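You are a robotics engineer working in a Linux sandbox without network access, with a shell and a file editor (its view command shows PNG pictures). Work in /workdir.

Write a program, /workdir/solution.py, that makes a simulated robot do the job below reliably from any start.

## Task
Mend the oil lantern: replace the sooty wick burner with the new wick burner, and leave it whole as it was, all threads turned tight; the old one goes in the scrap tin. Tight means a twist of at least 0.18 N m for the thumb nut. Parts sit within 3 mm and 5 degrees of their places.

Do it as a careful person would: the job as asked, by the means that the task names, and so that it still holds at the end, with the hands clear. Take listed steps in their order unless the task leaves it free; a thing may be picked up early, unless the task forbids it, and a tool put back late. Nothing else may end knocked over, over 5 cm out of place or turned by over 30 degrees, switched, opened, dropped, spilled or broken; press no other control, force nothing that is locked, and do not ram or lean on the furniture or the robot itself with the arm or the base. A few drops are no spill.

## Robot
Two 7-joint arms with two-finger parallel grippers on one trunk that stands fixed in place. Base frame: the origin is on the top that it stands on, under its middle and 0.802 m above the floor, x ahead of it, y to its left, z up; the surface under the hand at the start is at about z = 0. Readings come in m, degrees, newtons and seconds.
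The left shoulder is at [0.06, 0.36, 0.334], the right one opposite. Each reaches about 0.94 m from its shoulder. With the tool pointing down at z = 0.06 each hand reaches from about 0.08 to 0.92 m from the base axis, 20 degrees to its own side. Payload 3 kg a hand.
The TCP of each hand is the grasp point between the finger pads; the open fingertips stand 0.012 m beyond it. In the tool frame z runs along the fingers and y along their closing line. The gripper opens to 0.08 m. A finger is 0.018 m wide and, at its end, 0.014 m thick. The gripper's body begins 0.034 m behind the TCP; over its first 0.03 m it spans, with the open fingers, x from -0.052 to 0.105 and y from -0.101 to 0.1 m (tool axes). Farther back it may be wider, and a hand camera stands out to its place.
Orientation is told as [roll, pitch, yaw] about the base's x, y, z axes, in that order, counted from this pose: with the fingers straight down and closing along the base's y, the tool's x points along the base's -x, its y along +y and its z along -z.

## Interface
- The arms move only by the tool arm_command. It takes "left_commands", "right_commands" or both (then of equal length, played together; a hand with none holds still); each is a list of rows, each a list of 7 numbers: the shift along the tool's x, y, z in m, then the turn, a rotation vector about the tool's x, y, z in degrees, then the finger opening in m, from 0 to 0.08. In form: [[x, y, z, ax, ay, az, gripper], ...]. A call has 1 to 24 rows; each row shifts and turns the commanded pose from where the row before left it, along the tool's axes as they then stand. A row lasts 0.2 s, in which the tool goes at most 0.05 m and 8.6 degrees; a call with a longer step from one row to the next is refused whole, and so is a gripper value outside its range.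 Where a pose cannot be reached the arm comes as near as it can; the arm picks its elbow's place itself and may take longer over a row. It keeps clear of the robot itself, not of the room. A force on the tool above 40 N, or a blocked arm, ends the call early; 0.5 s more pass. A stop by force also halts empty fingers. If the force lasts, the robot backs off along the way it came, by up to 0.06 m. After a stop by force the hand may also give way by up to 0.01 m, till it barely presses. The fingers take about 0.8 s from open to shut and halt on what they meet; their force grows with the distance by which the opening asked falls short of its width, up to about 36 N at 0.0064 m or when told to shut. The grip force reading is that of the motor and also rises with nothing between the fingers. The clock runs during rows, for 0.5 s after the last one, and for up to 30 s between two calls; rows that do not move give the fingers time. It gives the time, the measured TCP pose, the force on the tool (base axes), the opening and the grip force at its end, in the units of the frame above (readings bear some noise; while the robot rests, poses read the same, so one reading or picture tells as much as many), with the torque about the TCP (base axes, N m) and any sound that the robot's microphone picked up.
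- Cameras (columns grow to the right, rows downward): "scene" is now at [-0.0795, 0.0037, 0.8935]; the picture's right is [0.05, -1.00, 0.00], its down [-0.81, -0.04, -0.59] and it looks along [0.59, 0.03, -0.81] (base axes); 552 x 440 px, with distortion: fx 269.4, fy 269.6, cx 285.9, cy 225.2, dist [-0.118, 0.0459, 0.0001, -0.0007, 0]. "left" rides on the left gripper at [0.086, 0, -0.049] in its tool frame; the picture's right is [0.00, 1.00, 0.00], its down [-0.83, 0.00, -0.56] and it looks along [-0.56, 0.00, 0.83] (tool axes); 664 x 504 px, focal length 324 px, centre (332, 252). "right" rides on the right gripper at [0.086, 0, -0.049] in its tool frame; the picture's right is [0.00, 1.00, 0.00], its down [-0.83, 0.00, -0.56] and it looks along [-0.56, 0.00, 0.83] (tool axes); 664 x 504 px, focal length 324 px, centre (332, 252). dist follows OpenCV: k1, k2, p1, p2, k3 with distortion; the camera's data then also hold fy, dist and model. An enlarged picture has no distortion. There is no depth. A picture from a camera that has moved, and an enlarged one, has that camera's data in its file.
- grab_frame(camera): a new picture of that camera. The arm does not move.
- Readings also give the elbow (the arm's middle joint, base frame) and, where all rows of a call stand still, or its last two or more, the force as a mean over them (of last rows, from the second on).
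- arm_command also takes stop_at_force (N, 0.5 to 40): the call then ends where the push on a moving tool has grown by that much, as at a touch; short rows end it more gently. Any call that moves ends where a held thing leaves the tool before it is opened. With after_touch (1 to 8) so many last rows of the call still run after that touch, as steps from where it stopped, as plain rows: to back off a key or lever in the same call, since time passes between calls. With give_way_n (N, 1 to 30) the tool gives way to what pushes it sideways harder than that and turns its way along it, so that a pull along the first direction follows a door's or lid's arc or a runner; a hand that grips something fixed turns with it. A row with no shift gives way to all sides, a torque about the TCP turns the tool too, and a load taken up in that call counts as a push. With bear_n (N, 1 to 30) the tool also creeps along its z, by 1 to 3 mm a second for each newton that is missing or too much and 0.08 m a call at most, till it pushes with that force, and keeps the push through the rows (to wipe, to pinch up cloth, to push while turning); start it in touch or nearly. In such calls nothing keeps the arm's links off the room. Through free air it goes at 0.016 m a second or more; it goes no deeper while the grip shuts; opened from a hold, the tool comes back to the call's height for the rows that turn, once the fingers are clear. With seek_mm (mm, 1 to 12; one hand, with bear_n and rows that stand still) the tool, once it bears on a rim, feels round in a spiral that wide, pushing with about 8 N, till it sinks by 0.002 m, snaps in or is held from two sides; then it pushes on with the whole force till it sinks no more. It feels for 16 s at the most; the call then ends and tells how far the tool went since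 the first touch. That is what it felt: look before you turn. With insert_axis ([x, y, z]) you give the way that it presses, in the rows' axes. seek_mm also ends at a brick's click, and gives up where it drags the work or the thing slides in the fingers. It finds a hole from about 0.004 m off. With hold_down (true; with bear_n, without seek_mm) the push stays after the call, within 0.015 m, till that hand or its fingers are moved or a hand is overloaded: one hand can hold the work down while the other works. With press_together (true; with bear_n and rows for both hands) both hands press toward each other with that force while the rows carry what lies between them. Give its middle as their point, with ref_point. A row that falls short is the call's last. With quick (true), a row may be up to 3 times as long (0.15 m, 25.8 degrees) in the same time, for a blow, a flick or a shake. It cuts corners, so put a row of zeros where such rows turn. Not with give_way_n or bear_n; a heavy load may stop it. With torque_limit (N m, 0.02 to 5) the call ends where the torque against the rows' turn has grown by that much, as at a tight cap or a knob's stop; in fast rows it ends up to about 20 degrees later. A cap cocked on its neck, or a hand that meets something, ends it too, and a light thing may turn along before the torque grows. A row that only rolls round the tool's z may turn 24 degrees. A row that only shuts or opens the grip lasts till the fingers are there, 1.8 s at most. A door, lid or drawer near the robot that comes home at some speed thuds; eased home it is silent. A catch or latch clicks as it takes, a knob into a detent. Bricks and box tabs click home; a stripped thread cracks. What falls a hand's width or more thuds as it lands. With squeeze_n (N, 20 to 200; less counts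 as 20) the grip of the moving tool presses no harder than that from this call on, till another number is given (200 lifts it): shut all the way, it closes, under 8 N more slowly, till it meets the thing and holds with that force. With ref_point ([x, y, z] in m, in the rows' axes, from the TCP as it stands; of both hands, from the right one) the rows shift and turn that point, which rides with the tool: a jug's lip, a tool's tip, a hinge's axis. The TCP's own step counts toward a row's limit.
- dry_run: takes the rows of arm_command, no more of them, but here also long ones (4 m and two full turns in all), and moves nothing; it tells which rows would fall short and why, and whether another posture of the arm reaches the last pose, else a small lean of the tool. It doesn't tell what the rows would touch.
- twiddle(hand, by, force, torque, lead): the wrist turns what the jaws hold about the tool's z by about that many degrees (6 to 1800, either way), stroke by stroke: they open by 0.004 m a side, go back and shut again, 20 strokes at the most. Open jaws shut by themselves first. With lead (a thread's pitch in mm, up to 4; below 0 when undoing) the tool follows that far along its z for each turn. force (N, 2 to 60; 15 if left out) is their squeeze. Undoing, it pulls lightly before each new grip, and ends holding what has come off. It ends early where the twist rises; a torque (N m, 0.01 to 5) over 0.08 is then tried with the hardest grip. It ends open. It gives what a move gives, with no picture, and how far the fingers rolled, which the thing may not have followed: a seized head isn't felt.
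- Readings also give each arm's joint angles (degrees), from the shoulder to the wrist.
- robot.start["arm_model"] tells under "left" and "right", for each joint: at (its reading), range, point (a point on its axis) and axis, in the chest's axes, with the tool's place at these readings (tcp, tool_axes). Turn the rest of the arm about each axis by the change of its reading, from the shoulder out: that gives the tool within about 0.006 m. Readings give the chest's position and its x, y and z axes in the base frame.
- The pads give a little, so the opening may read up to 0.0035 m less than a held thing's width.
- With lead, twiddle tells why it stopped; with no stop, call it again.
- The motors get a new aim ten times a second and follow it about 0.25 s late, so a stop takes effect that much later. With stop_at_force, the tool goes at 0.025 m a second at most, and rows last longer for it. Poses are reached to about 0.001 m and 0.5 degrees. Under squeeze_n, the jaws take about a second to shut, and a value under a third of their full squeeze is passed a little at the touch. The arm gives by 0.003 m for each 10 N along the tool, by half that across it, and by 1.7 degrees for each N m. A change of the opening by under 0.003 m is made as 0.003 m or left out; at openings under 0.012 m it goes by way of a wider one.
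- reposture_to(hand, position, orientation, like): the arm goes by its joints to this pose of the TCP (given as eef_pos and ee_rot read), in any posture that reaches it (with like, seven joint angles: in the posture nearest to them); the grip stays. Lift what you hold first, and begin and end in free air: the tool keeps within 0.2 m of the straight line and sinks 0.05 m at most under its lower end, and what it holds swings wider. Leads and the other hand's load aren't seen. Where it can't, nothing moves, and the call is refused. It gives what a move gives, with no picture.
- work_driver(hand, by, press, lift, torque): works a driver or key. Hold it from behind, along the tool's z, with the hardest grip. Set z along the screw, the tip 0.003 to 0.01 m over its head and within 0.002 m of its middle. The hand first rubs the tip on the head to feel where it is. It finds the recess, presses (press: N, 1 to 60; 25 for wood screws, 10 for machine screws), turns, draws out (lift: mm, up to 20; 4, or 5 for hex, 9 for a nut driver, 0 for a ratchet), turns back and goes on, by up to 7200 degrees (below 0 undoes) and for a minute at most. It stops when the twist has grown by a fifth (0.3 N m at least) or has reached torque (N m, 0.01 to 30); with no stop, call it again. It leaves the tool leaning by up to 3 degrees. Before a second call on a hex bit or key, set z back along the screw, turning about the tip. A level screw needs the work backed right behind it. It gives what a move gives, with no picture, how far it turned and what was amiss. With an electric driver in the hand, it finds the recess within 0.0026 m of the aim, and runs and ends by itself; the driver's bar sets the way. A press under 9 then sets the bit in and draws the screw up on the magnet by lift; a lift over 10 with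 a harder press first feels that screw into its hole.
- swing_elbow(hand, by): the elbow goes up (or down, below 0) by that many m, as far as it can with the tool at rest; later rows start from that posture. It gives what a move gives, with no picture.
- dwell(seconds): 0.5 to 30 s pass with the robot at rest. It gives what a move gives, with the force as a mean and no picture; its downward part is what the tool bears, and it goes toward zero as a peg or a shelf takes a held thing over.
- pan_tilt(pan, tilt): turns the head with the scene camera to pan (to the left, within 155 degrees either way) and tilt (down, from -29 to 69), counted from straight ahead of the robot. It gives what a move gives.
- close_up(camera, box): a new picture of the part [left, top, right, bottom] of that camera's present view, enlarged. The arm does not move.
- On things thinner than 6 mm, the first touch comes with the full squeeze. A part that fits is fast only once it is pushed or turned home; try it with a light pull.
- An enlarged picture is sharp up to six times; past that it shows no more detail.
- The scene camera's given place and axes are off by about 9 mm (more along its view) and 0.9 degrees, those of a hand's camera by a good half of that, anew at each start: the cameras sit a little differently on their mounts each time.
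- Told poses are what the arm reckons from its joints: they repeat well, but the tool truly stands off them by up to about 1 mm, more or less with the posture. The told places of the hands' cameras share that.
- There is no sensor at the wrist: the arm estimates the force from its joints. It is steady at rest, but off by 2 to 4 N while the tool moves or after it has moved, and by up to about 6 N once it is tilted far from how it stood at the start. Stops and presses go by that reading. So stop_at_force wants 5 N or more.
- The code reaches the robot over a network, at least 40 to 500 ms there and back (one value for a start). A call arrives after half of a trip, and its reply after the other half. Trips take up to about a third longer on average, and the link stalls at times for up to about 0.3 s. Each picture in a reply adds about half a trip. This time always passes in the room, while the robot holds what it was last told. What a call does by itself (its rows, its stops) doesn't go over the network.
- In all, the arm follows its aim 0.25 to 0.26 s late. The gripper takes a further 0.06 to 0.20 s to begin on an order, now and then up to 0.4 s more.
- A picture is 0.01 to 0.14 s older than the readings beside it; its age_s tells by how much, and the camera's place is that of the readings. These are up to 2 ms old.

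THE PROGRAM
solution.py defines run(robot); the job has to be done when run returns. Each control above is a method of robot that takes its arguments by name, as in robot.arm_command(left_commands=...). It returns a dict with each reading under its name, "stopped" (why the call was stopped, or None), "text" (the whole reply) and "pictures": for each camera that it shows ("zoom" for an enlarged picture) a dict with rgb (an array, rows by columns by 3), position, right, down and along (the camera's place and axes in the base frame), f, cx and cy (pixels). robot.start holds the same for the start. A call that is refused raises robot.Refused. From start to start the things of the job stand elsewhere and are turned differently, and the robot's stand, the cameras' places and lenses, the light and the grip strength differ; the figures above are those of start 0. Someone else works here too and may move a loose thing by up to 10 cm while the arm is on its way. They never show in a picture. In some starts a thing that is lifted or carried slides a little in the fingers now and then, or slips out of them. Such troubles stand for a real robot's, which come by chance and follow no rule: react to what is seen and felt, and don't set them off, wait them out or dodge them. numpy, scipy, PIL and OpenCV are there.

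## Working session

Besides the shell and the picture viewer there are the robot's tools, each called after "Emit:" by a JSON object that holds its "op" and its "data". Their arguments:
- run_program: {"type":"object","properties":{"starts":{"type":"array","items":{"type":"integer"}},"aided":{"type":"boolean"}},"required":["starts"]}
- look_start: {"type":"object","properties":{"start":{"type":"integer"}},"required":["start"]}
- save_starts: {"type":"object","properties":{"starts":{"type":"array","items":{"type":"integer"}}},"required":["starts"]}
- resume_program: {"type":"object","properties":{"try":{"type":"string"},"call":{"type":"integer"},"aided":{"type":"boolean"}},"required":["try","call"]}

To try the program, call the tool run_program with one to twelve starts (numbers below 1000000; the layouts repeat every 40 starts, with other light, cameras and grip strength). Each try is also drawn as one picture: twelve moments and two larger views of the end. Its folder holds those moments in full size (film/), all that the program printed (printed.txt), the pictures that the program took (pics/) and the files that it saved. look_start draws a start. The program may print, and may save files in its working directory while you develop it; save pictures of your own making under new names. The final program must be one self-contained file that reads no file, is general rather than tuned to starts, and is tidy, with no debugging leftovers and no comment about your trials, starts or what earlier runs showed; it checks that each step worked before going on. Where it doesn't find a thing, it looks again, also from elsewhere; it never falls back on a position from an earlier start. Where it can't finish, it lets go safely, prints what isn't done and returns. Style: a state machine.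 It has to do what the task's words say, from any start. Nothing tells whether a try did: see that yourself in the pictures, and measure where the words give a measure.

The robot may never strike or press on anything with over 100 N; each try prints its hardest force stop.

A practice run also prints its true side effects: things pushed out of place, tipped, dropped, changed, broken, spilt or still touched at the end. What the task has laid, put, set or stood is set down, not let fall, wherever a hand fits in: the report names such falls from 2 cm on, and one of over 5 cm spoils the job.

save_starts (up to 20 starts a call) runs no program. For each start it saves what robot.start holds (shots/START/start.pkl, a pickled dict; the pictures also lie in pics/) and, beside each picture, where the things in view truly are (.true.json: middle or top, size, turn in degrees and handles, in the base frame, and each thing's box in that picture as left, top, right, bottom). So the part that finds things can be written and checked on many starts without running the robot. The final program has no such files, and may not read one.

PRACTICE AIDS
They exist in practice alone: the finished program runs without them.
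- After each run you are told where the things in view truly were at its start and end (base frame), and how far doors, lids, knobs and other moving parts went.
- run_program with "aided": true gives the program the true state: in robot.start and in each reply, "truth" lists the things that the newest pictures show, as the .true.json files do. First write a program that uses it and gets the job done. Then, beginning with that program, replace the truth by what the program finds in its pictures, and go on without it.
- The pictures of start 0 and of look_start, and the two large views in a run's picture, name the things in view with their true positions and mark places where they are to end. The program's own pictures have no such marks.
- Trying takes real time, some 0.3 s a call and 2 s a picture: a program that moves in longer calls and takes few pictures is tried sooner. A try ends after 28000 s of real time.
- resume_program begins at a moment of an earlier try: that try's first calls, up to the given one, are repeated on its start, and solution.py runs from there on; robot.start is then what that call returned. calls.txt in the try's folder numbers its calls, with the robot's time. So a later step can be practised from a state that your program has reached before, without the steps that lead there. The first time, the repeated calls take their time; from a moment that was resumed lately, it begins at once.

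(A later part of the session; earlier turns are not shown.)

View /workdir/v/m1.png

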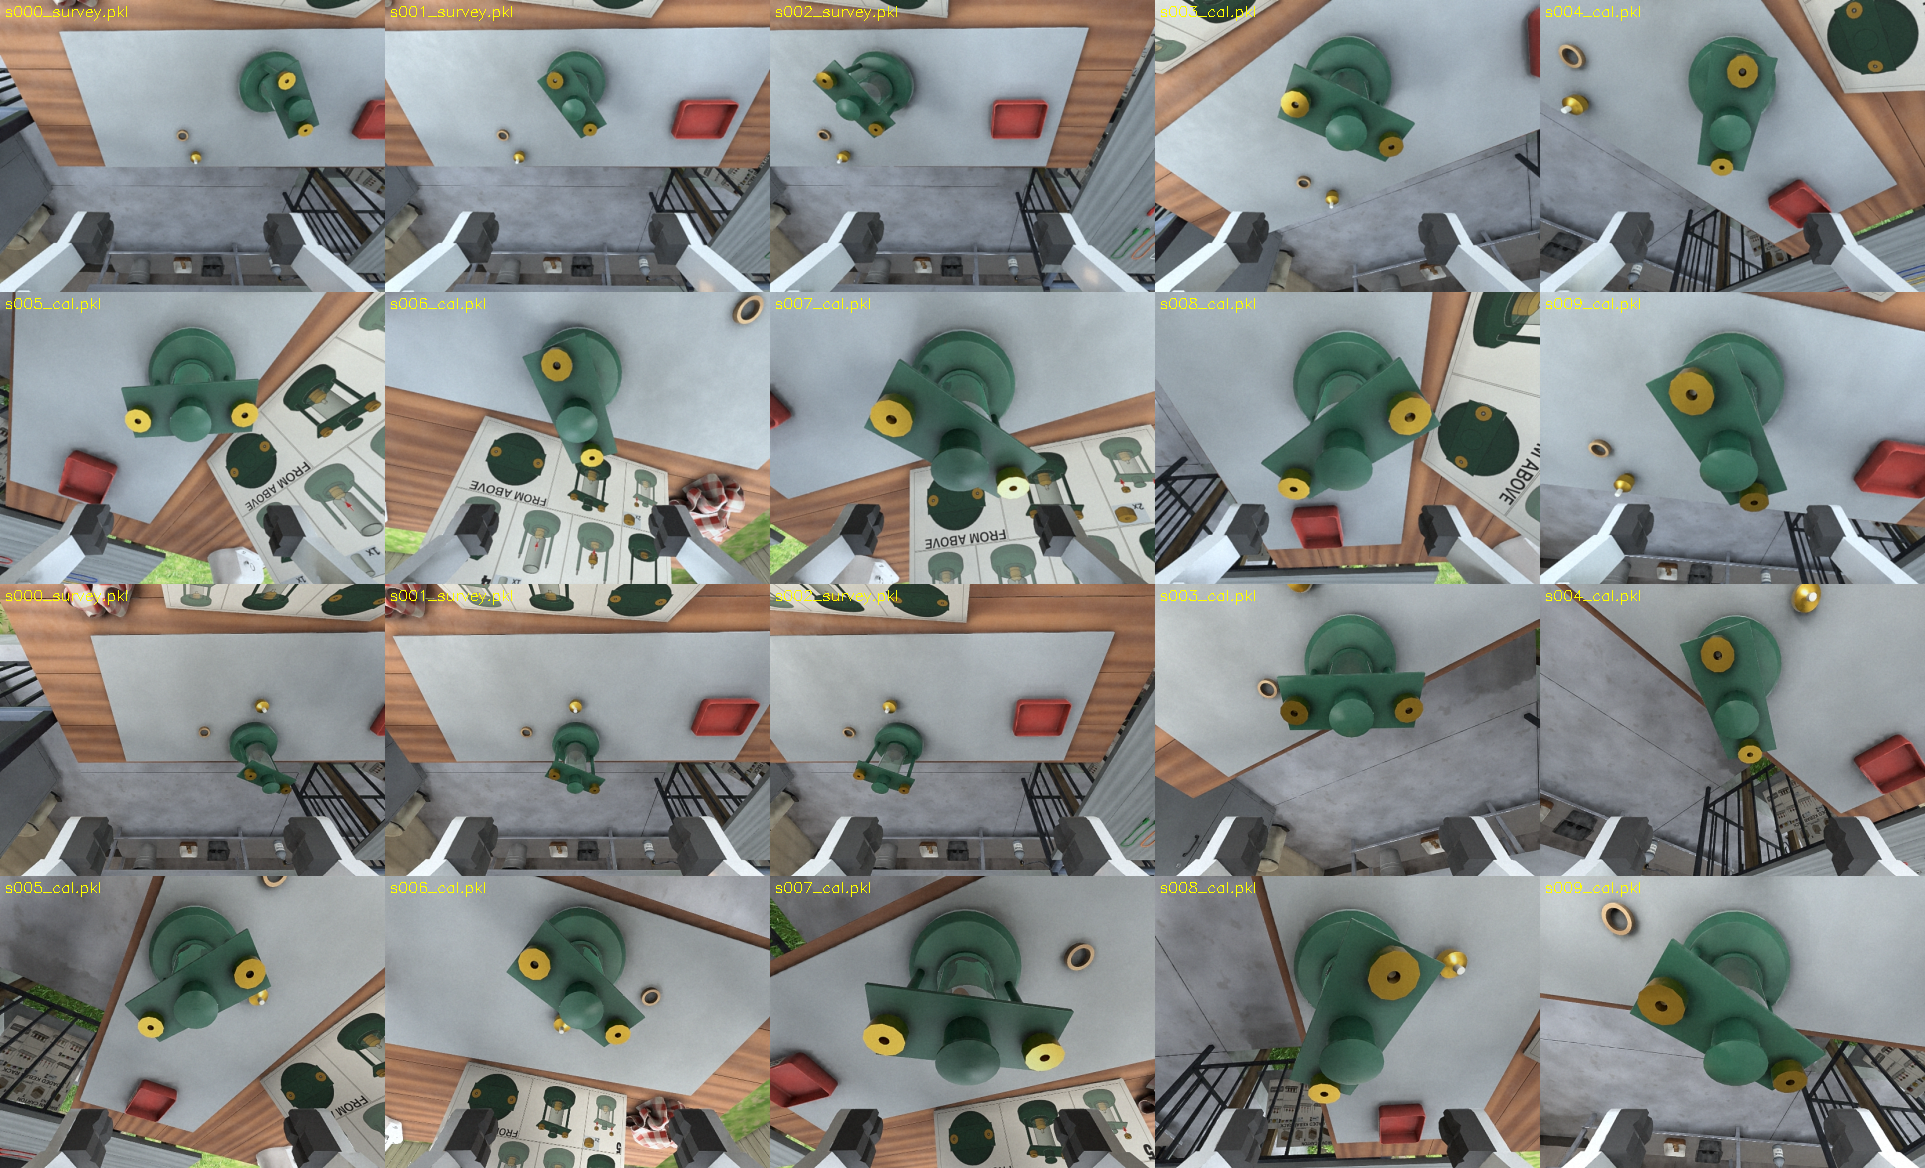

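```bash
cd /workdir && ls && cat lib0.py && cat mont.py sv.py && ls runs && ls runs/017_start4 && nproc && free -g
```

```text
e1.py
lib0.py
mont.py
pics
runs
shots
solution.py
start0
summ.py
sv.py
v
import numpy as np, cv2, pickle
from scipy.spatial.transform import Rotation as Rot
np.set_printoptions(precision=4,suppress=True,linewidth=200)
R0=np.diag([-1.,1.,-1.])
LOG=open('log.txt','w')
def log(*a): print(*a,file=LOG,flush=True)
def ori(r,p,y): return Rot.from_euler('xyz',[r,p,y],degrees=True).as_matrix()@R0
def rpy(R): return Rot.from_matrix(R@R0).as_euler('xyz',degrees=True)
class Arm:
    def __init__(s,robot,side):
        s.r=robot;s.side=side;s.rep=robot.start;s.sync();s.grip=robot.start[side+'_width'] if robot.start[side+'_width']<0.08 else 0.08
    def sync(s):
        s.p=np.array(s.rep[s.side+'_eef_pos']);s.R=ori(*s.rep[s.side+'_ee_rot'])
    def rows(s,p,R,step=0.04,ang=8,grip=None):
        g=s.grip if grip is None else grip
        p=np.array(p,float);rv=Rot.from_matrix(s.R.T@R).as_rotvec(degrees=True)
        n=int(max(1,np.ceil(np.linalg.norm(p-s.p)/step),np.ceil(np.linalg.norm(rv)/ang)))
        out=[];Rc=s.R
        for i in range(n):
            out.append(list(Rc.T@(p-s.p)/n)+list(rv/n)+[g]);Rc=Rc@Rot.from_rotvec(rv/n,degrees=True).as_matrix()
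        return [[float(x) for x in r] for r in out]
    def cmd(s,rows,tag='cmd',**k):
        rows=[[float(x) for x in r] for r in rows]
        for i in range(0,len(rows),24):
            s.rep=rep=s.r.arm_command(**{s.side+'_commands':rows[i:i+24]},**k)
            for r in rows[i:i+24]:
                s.p=s.p+s.R@np.array(r[:3]);s.R=s.R@Rot.from_rotvec(r[3:6],degrees=True).as_matrix()
            s.grip=r[6]
            if rep['stopped']: log('STOPPED',rep['stopped']);s.sync();break
        s.show(tag)
        return rep
    def show(s,tag):
        rep=s.rep;g=lambda k:rep[s.side+'_'+k]
        log(f"{rep['time_s']:.0f}",s.side[0],tag,s.p,np.round(rpy(s.R),1),'err',np.round((np.array(g('eef_pos'))-s.p)*1000,1),np.round(Rot.from_matrix(ori(*g('ee_rot'))@s.R.T).as_rotvec(degrees=True),1),'F',g('ft_force'),'T',g('wrist_torque'),'w',g('width'),g('grip_force'),extra(rep))
    def go(s,p,R=None,step=0.04,grip=None,**k):
        R=s.R if R is None else R
        return s.cmd(s.rows(p,R,step,grip=grip),tag='go',**k)
    def hold(s,g,n=1,**k):
        return s.cmd([[0,0,0,0,0,0,g]]*n,tag='grip',**k)
def proj(pic,P):
    d=np.array(P)-pic['position'];z=d@pic['along']
    return pic['cx']+pic['f']*(d@pic['right'])/z,pic['cy']+pic['f']*(d@pic['down'])/z,z
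def tr(rep,names=('thumb nut','lantern base')):
    return [(t['name'][-5:],t.get('centre'),t.get('yaw'),t.get('tilt')) for t in rep['truth'] if t['name'] in names]
def extra(rep):
    return ' | '.join(l for l in rep['text'].split('\n') if not l.startswith(('chest','head','left','right','time')))
def goto(A,p,yaw=None,step=0.04,grip=None,tol=0.0005,**k):
    R=A.R if yaw is None else ori(0,0,yaw)
    p=np.array(p,float)
    rep=A.go(p,R,step,grip,**k)
    for i in range(3):
        if rep['stopped']: break
        e=np.array(rep[A.side+'_eef_pos'])-p
        if np.abs(e).max()<tol: break
        A.p=A.p+e*0.7
        Rm=ori(*rep[A.side+'_ee_rot']);A.R=Rot.from_rotvec(0.5*Rot.from_matrix(Rm@A.R.T).as_rotvec()).as_matrix()@A.R
        rep=A.go(p,R)
    return rep
def uvec(a): return np.array([np.cos(np.radians(a)),np.sin(np.radians(a))])
def things(rep,name): return [t for t in rep['truth'] if t['name']==name and 'centre' in t]
def near(rep,name,xy): return min(things(rep,name),key=lambda t:np.linalg.norm(np.array(t['centre'][:2])-xy))
NP=[0]
def snap(robot,A,tag,box=None):
    r=robot.grab_frame(camera=A.side) if box is None else robot.close_up(camera=A.side,box=box)
    pic=list(r['pictures'].values())[0]
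    pickle.dump(dict(pic=pic,truth=r.get('truth'),p=A.rep[A.side+'_eef_pos'],rot=A.rep[A.side+'_ee_rot'],w=A.rep[A.side+'_width']),open(f's{NP[0]:03d}_{tag}.pkl','wb'));NP[0]+=1
    if 'truth' in r: log('   ',tag,[(t['name'][-5:],t.get('centre'),t.get('yaw'),t.get('tilt')) for t in r['truth'] if t['name'] in SHOW])
    return r
SHOW=['thumb nut','lantern base']
import sys,cv2,numpy as np
def mont(files,out,cols=3,scale=1.0,labels=None):
    ims=[cv2.imread(f) if isinstance(f,str) else f for f in files]
    ims=[cv2.resize(i,None,fx=scale,fy=scale,interpolation=cv2.INTER_AREA if scale<1 else cv2.INTER_CUBIC) for i in ims]
    h=max(i.shape[0] for i in ims);w=max(i.shape[1] for i in ims)
    rows=(len(ims)+cols-1)//cols
    M=np.zeros((rows*h,cols*w,3),np.uint8)
    for k,i in enumerate(ims):
        r,c=divmod(k,cols);M[r*h:r*h+i.shape[0],c*w:c*w+i.shape[1]]=i
        if labels: cv2.putText(M,str(labels[k]),(c*w+4,r*h+16),0,0.5,(0,255,255),1)
    cv2.imwrite(out,M)
if __name__=='__main__':
    out=sys.argv[1];cols=int(sys.argv[2]);sc=float(sys.argv[3]);f=sys.argv[4:]
    mont(f,out,cols,sc,['/'.join(x.split('/')[-3:]).replace('/pics','')[-34:] for x in f])
import sys,glob,pickle,cv2
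from mont import mont
d=sys.argv[1];cols=int(sys.argv[2]);sc=float(sys.argv[3])
F=sorted(glob.glob(d+'/s[0-9]*.pkl'))
if len(sys.argv)>4: F=[f for f in F if int(f.split('/')[-1][1:4]) in set(map(int,sys.argv[4].split(',')))]
ims=[pickle.load(open(f,'rb'))['pic']['rgb'][:,:,::-1].copy() for f in F]
mont(ims,'v/m1.png',cols,sc,[f.split('/')[-1] for f in F])
002_start1
004_start2
005_start2
006_start2
007_start2
008_start2
009_start2
010_start4
011_start4
012_start4
013_start4
014_start4
015_start8
016_start8
017_start16
017_start2
017_start25
017_start26
017_start35
017_start37
017_start4
017_start9
calls.txt
film
film.png
log.txt
pics
printed.txt
s000_survey.pkl
s001_survey.pkl
s002_survey.pkl
s003_cal.pkl
s004_cal.pkl
s005_cal.pkl
s006_cal.pkl
s007_cal.pkl
s008_cal.pkl
s009_cal.pkl
solution.py
2
               total        used        free      shared  buff/cache   available
Mem:               3           0           3           0           0           3
Swap:              0           0           0
```

```bash
cd /workdir && cat e1.py && python3 -c "
import pickle
d=pickle.load(open('runs/017_start4/'+sorted(__import__('os').listdir('runs/017_start4'))[-1],'rb')) if False else None
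import glob
f=sorted(glob.glob('runs/017_start4/*.pkl'))
print(f)
d=pickle.load(open(f[3],'rb'))
print(d.keys()); print({k:v for k,v in d['pic'].items() if k!='rgb'})
for t in d['truth']: print(t)
"; python3 -c "import numpy, scipy, cv2; print(numpy.__version__, scipy.__version__, cv2.__version__)"
```

```text
def run(robot):
    A=Arm(robot,'right');L=Arm(robot,'left')
    L.go([0.42,0.47,0.42],ori(0,0,0))
    b=things(robot.start,'lantern base')[0];c=np.array(b['centre'][:2]);th=b['yaw'];u=uvec(th)
    for y in (-0.33,-0.15,0.03):
        A.go([0.47,y,0.42],ori(0,0,0));snap(robot,A,'survey')
    for z,yaws in ((0.285,(-30,45,120,195)),(0.225,(160,85,10))):
        for yaw in yaws:
            A.go([*c,z],ori(0,0,yaw));snap(robot,A,'cal')
['runs/017_start4/s000_survey.pkl', 'runs/017_start4/s001_survey.pkl', 'runs/017_start4/s002_survey.pkl', 'runs/017_start4/s003_cal.pkl', 'runs/017_start4/s004_cal.pkl', 'runs/017_start4/s005_cal.pkl', 'runs/017_start4/s006_cal.pkl', 'runs/017_start4/s007_cal.pkl', 'runs/017_start4/s008_cal.pkl', 'runs/017_start4/s009_cal.pkl']
dict_keys(['pic', 'truth', 'p', 'rot', 'w'])
{'position': array([ 0.4775, -0.0355,  0.3347]), 'right': array([0.5023, 0.8646, 0.002 ]), 'down': array([ 0.7145, -0.4165,  0.5622]), 'along': array([ 0.487 , -0.2809, -0.8271]), 'f': 323.6, 'cx': 332.0, 'cy': 252.0, 'age_s': 0.044}
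{'name': 'lantern base', 'centre': [0.553, -0.078, 0.088], 'size': [0.136, 0.136, 0.156], 'yaw': 109.0, 'tilt': 0, 'foot_top_z': [0.01, 0.166]}
{'name': 'new wick burner', 'centre': [0.712, -0.188, 0.033], 'size': [0.032, 0.032, 0.046], 'yaw': 153.0, 'tilt': 0, 'foot_top_z': [0.01, 0.056]}
{'name': 'glass chimney', 'centre': [0.553, -0.078, 0.1], 'size': [0.056, 0.054, 0.1], 'yaw': 109.0, 'tilt': 0, 'foot_top_z': [0.05, 0.15]}
{'name': 'lantern hood', 'centre': [0.553, -0.078, 0.17], 'size': [0.132, 0.058, 0.038], 'yaw': 109.0, 'tilt': 0, 'foot_top_z': [0.151, 0.19]}
{'name': 'thumb nut', 'centre': [0.57, -0.128, 0.163], 'size': [0.026, 0.024, 0.015], 'yaw': 109.0, 'tilt': 0, 'foot_top_z': [0.155, 0.17]}
{'name': 'thumb nut', 'centre': [0.536, -0.029, 0.163], 'size': [0.026, 0.024, 0.015], 'yaw': 109.0, 'tilt': 0, 'foot_top_z': [0.155, 0.17]}
{'name': 'sooty wick burner', 'centre': [0.553, -0.078, 0.073], 'size': [0.032, 0.032, 0.046], 'yaw': 109.0, 'tilt': 0, 'foot_top_z': [0.05, 0.096]}
{'name': 'scrap tin', 'top': [0.597, 0.16, 0.014], 'size': [0.124, 0.094], 'yaw': 90.0}
{'name': 'grey work board', 'centre': [0.583, -0.17, 0.01], 'size': [0.9, 0.37, 0.02], 'yaw': 90.0, 'tilt': 0, 'foot_top_z': [0.0, 0.02]}
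{'name': 'scrap tin', 'centre': [0.597, 0.16, 0.025], 'size': [0.13, 0.1, 0.03], 'yaw': 90.0, 'tilt': 0, 'foot_top_z': [0.01, 0.04]}
{'name': 'lantern leaflet', 'centre': [0.25, -0.123, 0.133], 'size': [0.42, 0.193, 0.265], 'yaw': 82.0, 'tilt': 0, 'foot_top_z': [0.0, 0.265]}
2.3.5 1.16.1 4.12.0
```

```bash
cd /workdir && python3 sv.py runs/017_start4 3 0.8 0,1,2,3,4,5,7,8,9
```

```text
(no output)
```

View /workdir/v/m1.png

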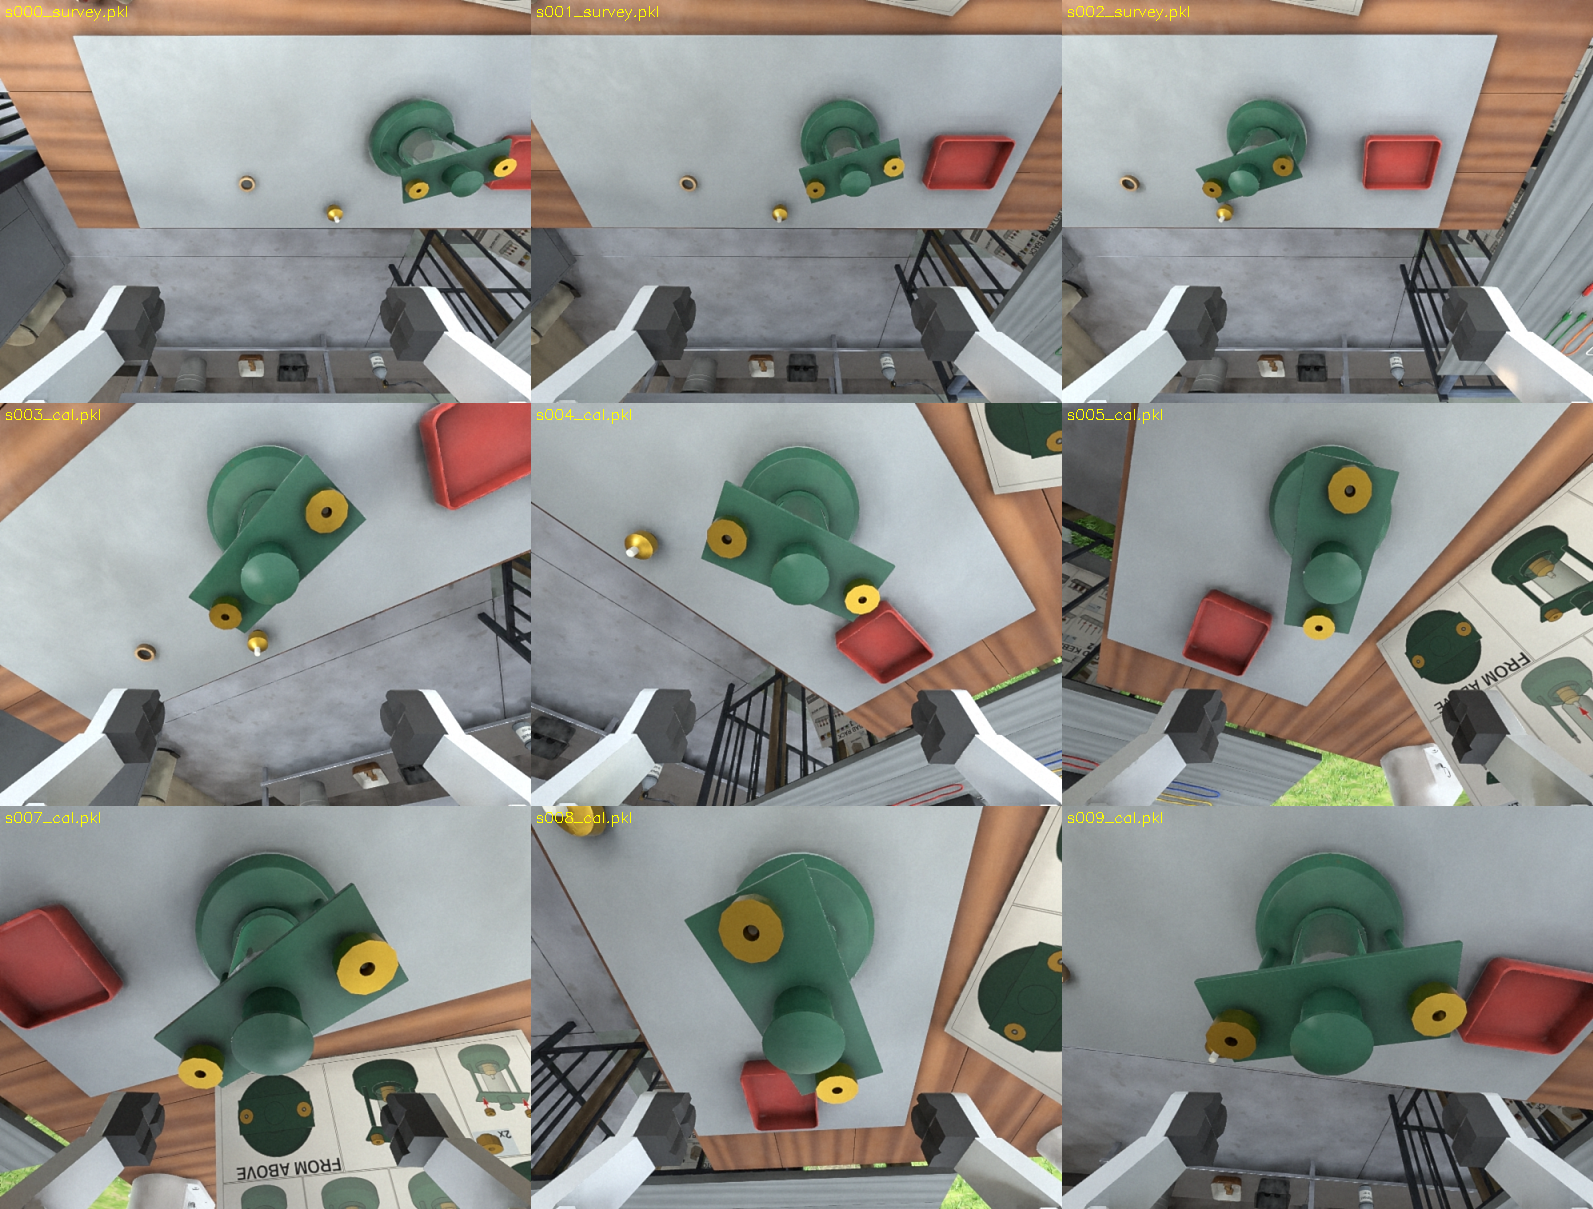

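```bash
cd /workdir && ls runs/011_start4 | grep pkl | tr '\n' ' '; echo; ls runs/012_start4 | grep pkl | tr '\n' ' '; echo; ls runs/013_start4 | grep pkl | tr '\n' ' '; python3 sv.py runs/012_start4 4 0.7 0,1,2,3,4,5,6,7,8,9,10,11,12,13,14,15,16,17,18,19
```

```text
s000_over.pkl s001_over.pkl s002_stroke.pkl s003_stroke.pkl s004_stroke.pkl s005_stroke.pkl s006_stroke.pkl s007_stroke.pkl s008_lift.pkl s009_lift.pkl s010_lift.pkl s011_lift.pkl s012_lift.pkl s013_lift.pkl s014_liftz.pkl s015_park.pkl s016_park.pkl s017_parked.pkl s018_over.pkl s019_over.pkl s020_stroke.pkl s021_stroke.pkl s022_stroke.pkl s023_stroke.pkl s024_stroke.pkl s025_stroke.pkl s026_lift.pkl s027_lift.pkl s028_lift.pkl s029_lift.pkl s030_lift.pkl s031_lift.pkl s032_liftz.pkl s033_park.pkl s034_park.pkl s035_parked.pkl s036_hood.pkl s037_hood.pkl s038_hood.pkl s039_hood.pkl s040_hood.pkl s041_hoodpark.pkl s042_hoodparked.pkl s043_chim.pkl s044_chim.pkl s045_chim.pkl s046_chim.pkl s047_chim.pkl s048_chim.pkl s049_chimpark.pkl s050_chimparked.pkl s051_old.pkl s052_old.pkl s053_old.pkl s054_old.pkl s055_old.pkl s056_old.pkl s057_old.pkl 
s000_socket.pkl s001_tin.pkl s002_tin.pkl s003_tin.pkl s004_new.pkl s005_new.pkl s006_new.pkl s007_ins.pkl s008_ins.pkl s009_ins.pkl s010_ins.pkl s011_ins.pkl s012_chim.pkl s013_chim.pkl s014_chim.pkl s015_chim.pkl s016_hood.pkl s017_hood.pkl s018_hood.pkl s019_nut.pkl s020_nut.pkl 
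s000_hood.pkl s001_hood.pkl s002_hood.pkl s003_nut.pkl s004_nut.pkl s005_tight.pkl 
```

View /workdir/v/m1.png

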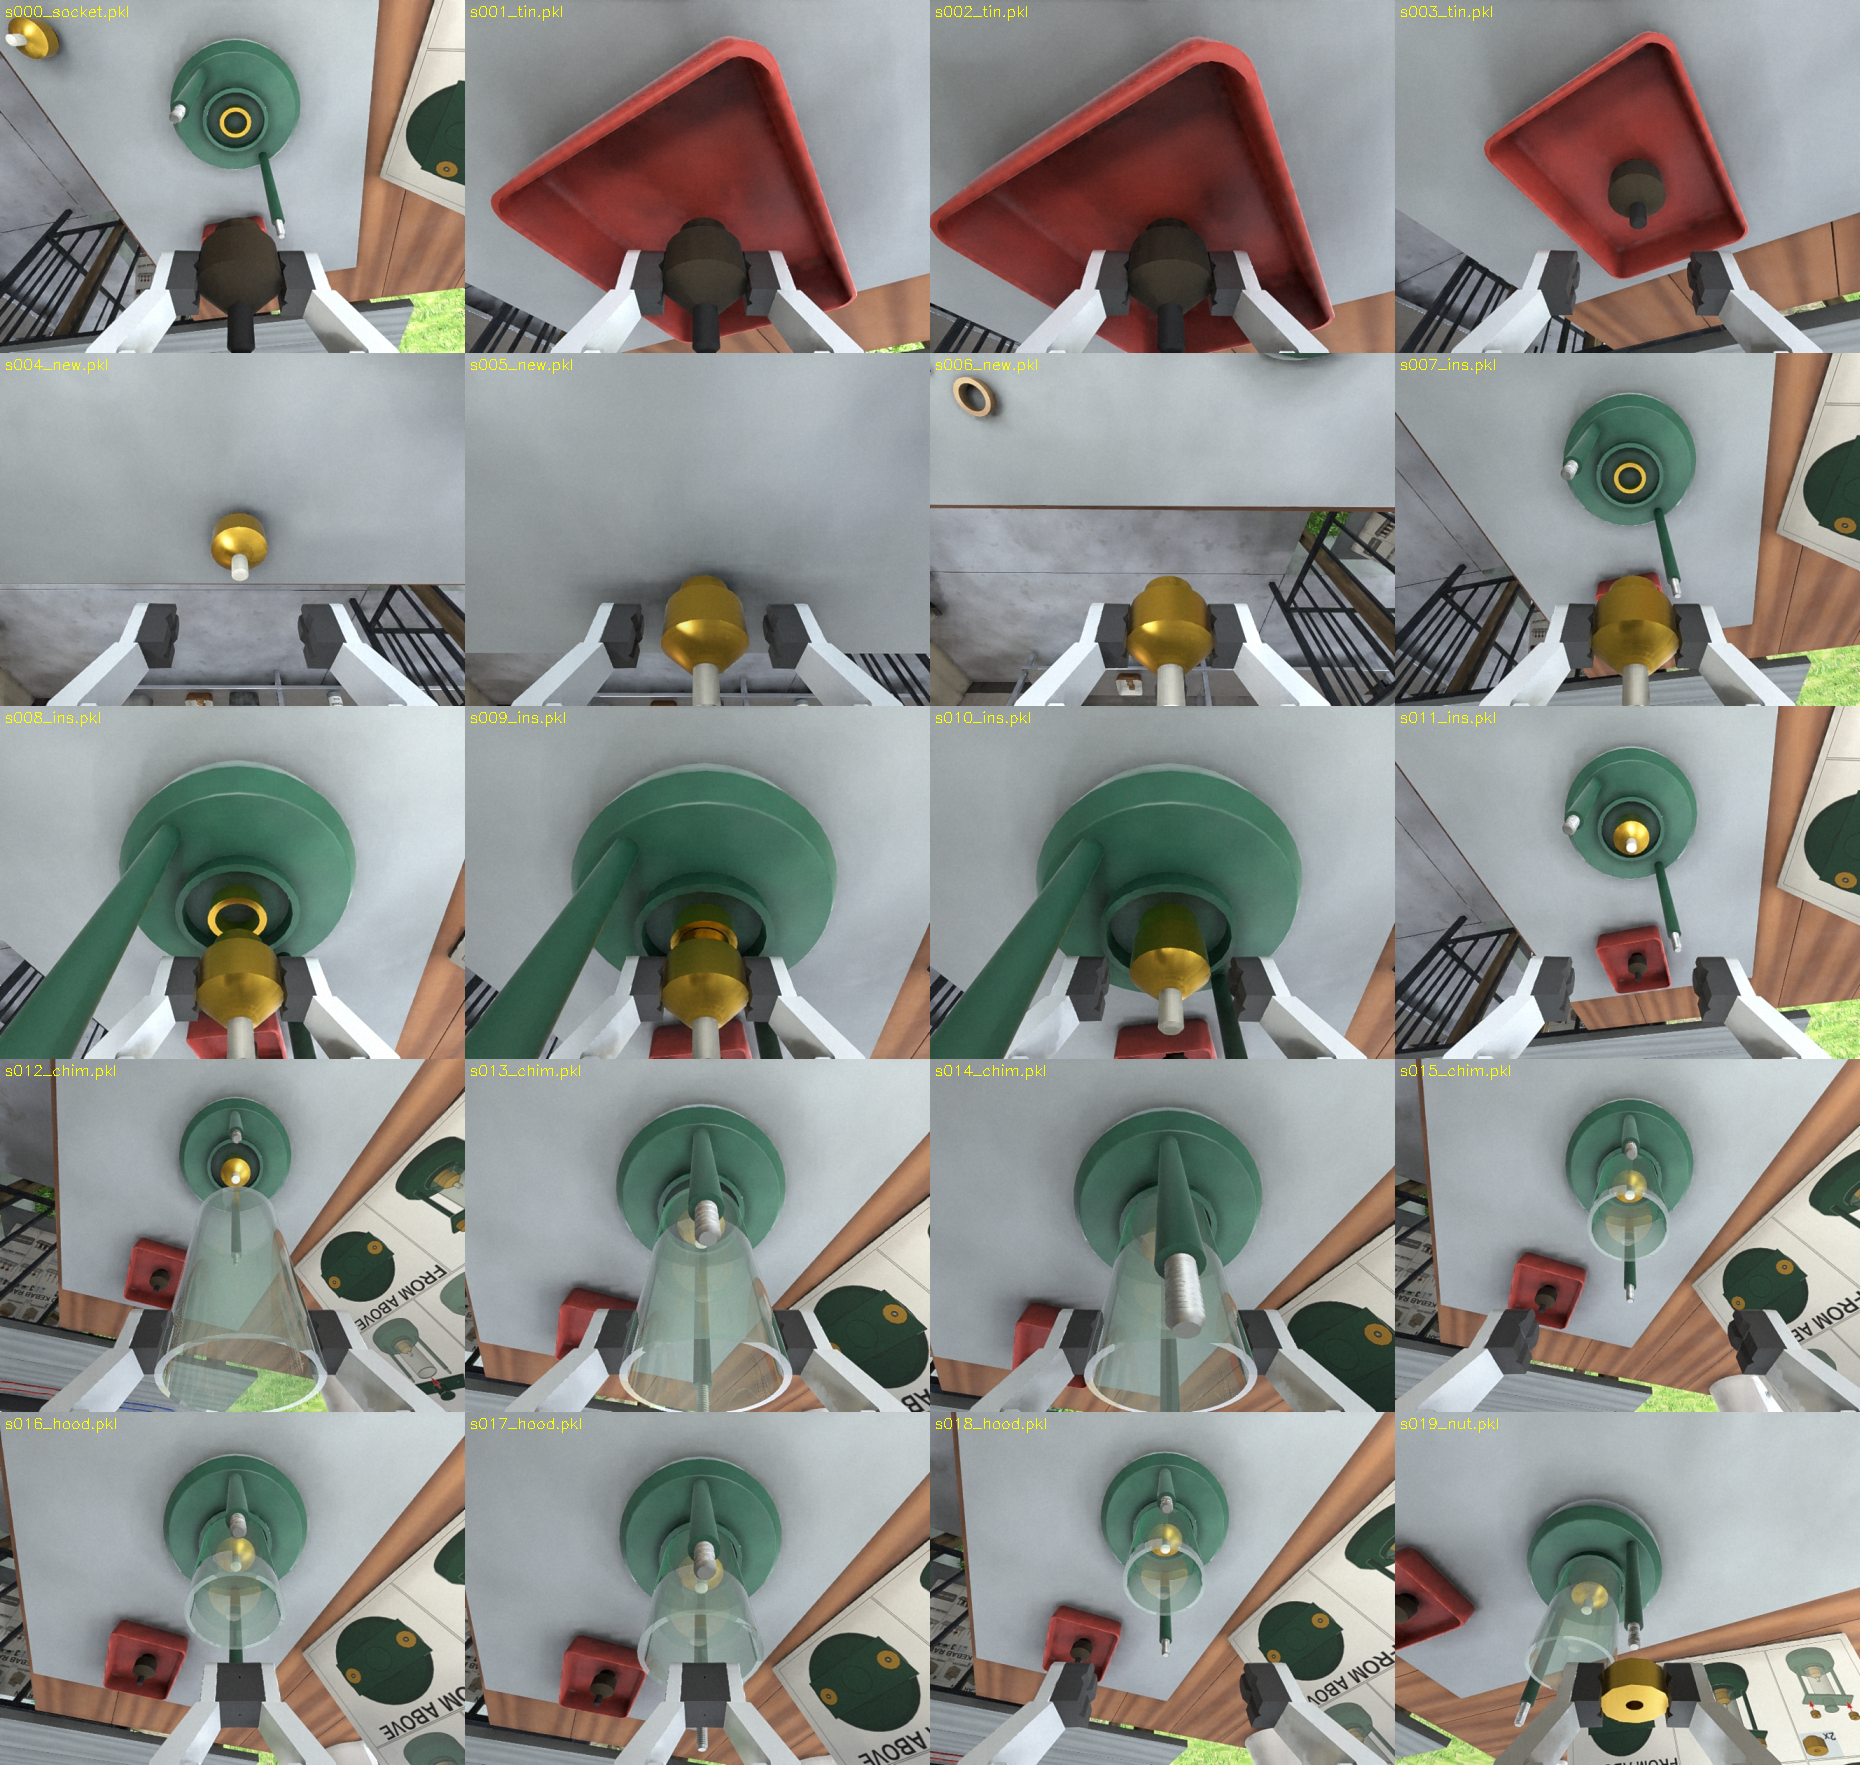

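```bash
cd /workdir && python3 sv.py runs/011_start4 4 0.7 0,1,2,7,8,13,15,17,36,37,38,40,41,42,43,44,48,50,51,52 && cp v/m1.png v/m2.png && python3 sv.py runs/013_start4 3 0.8
```

```text
(no output)
```

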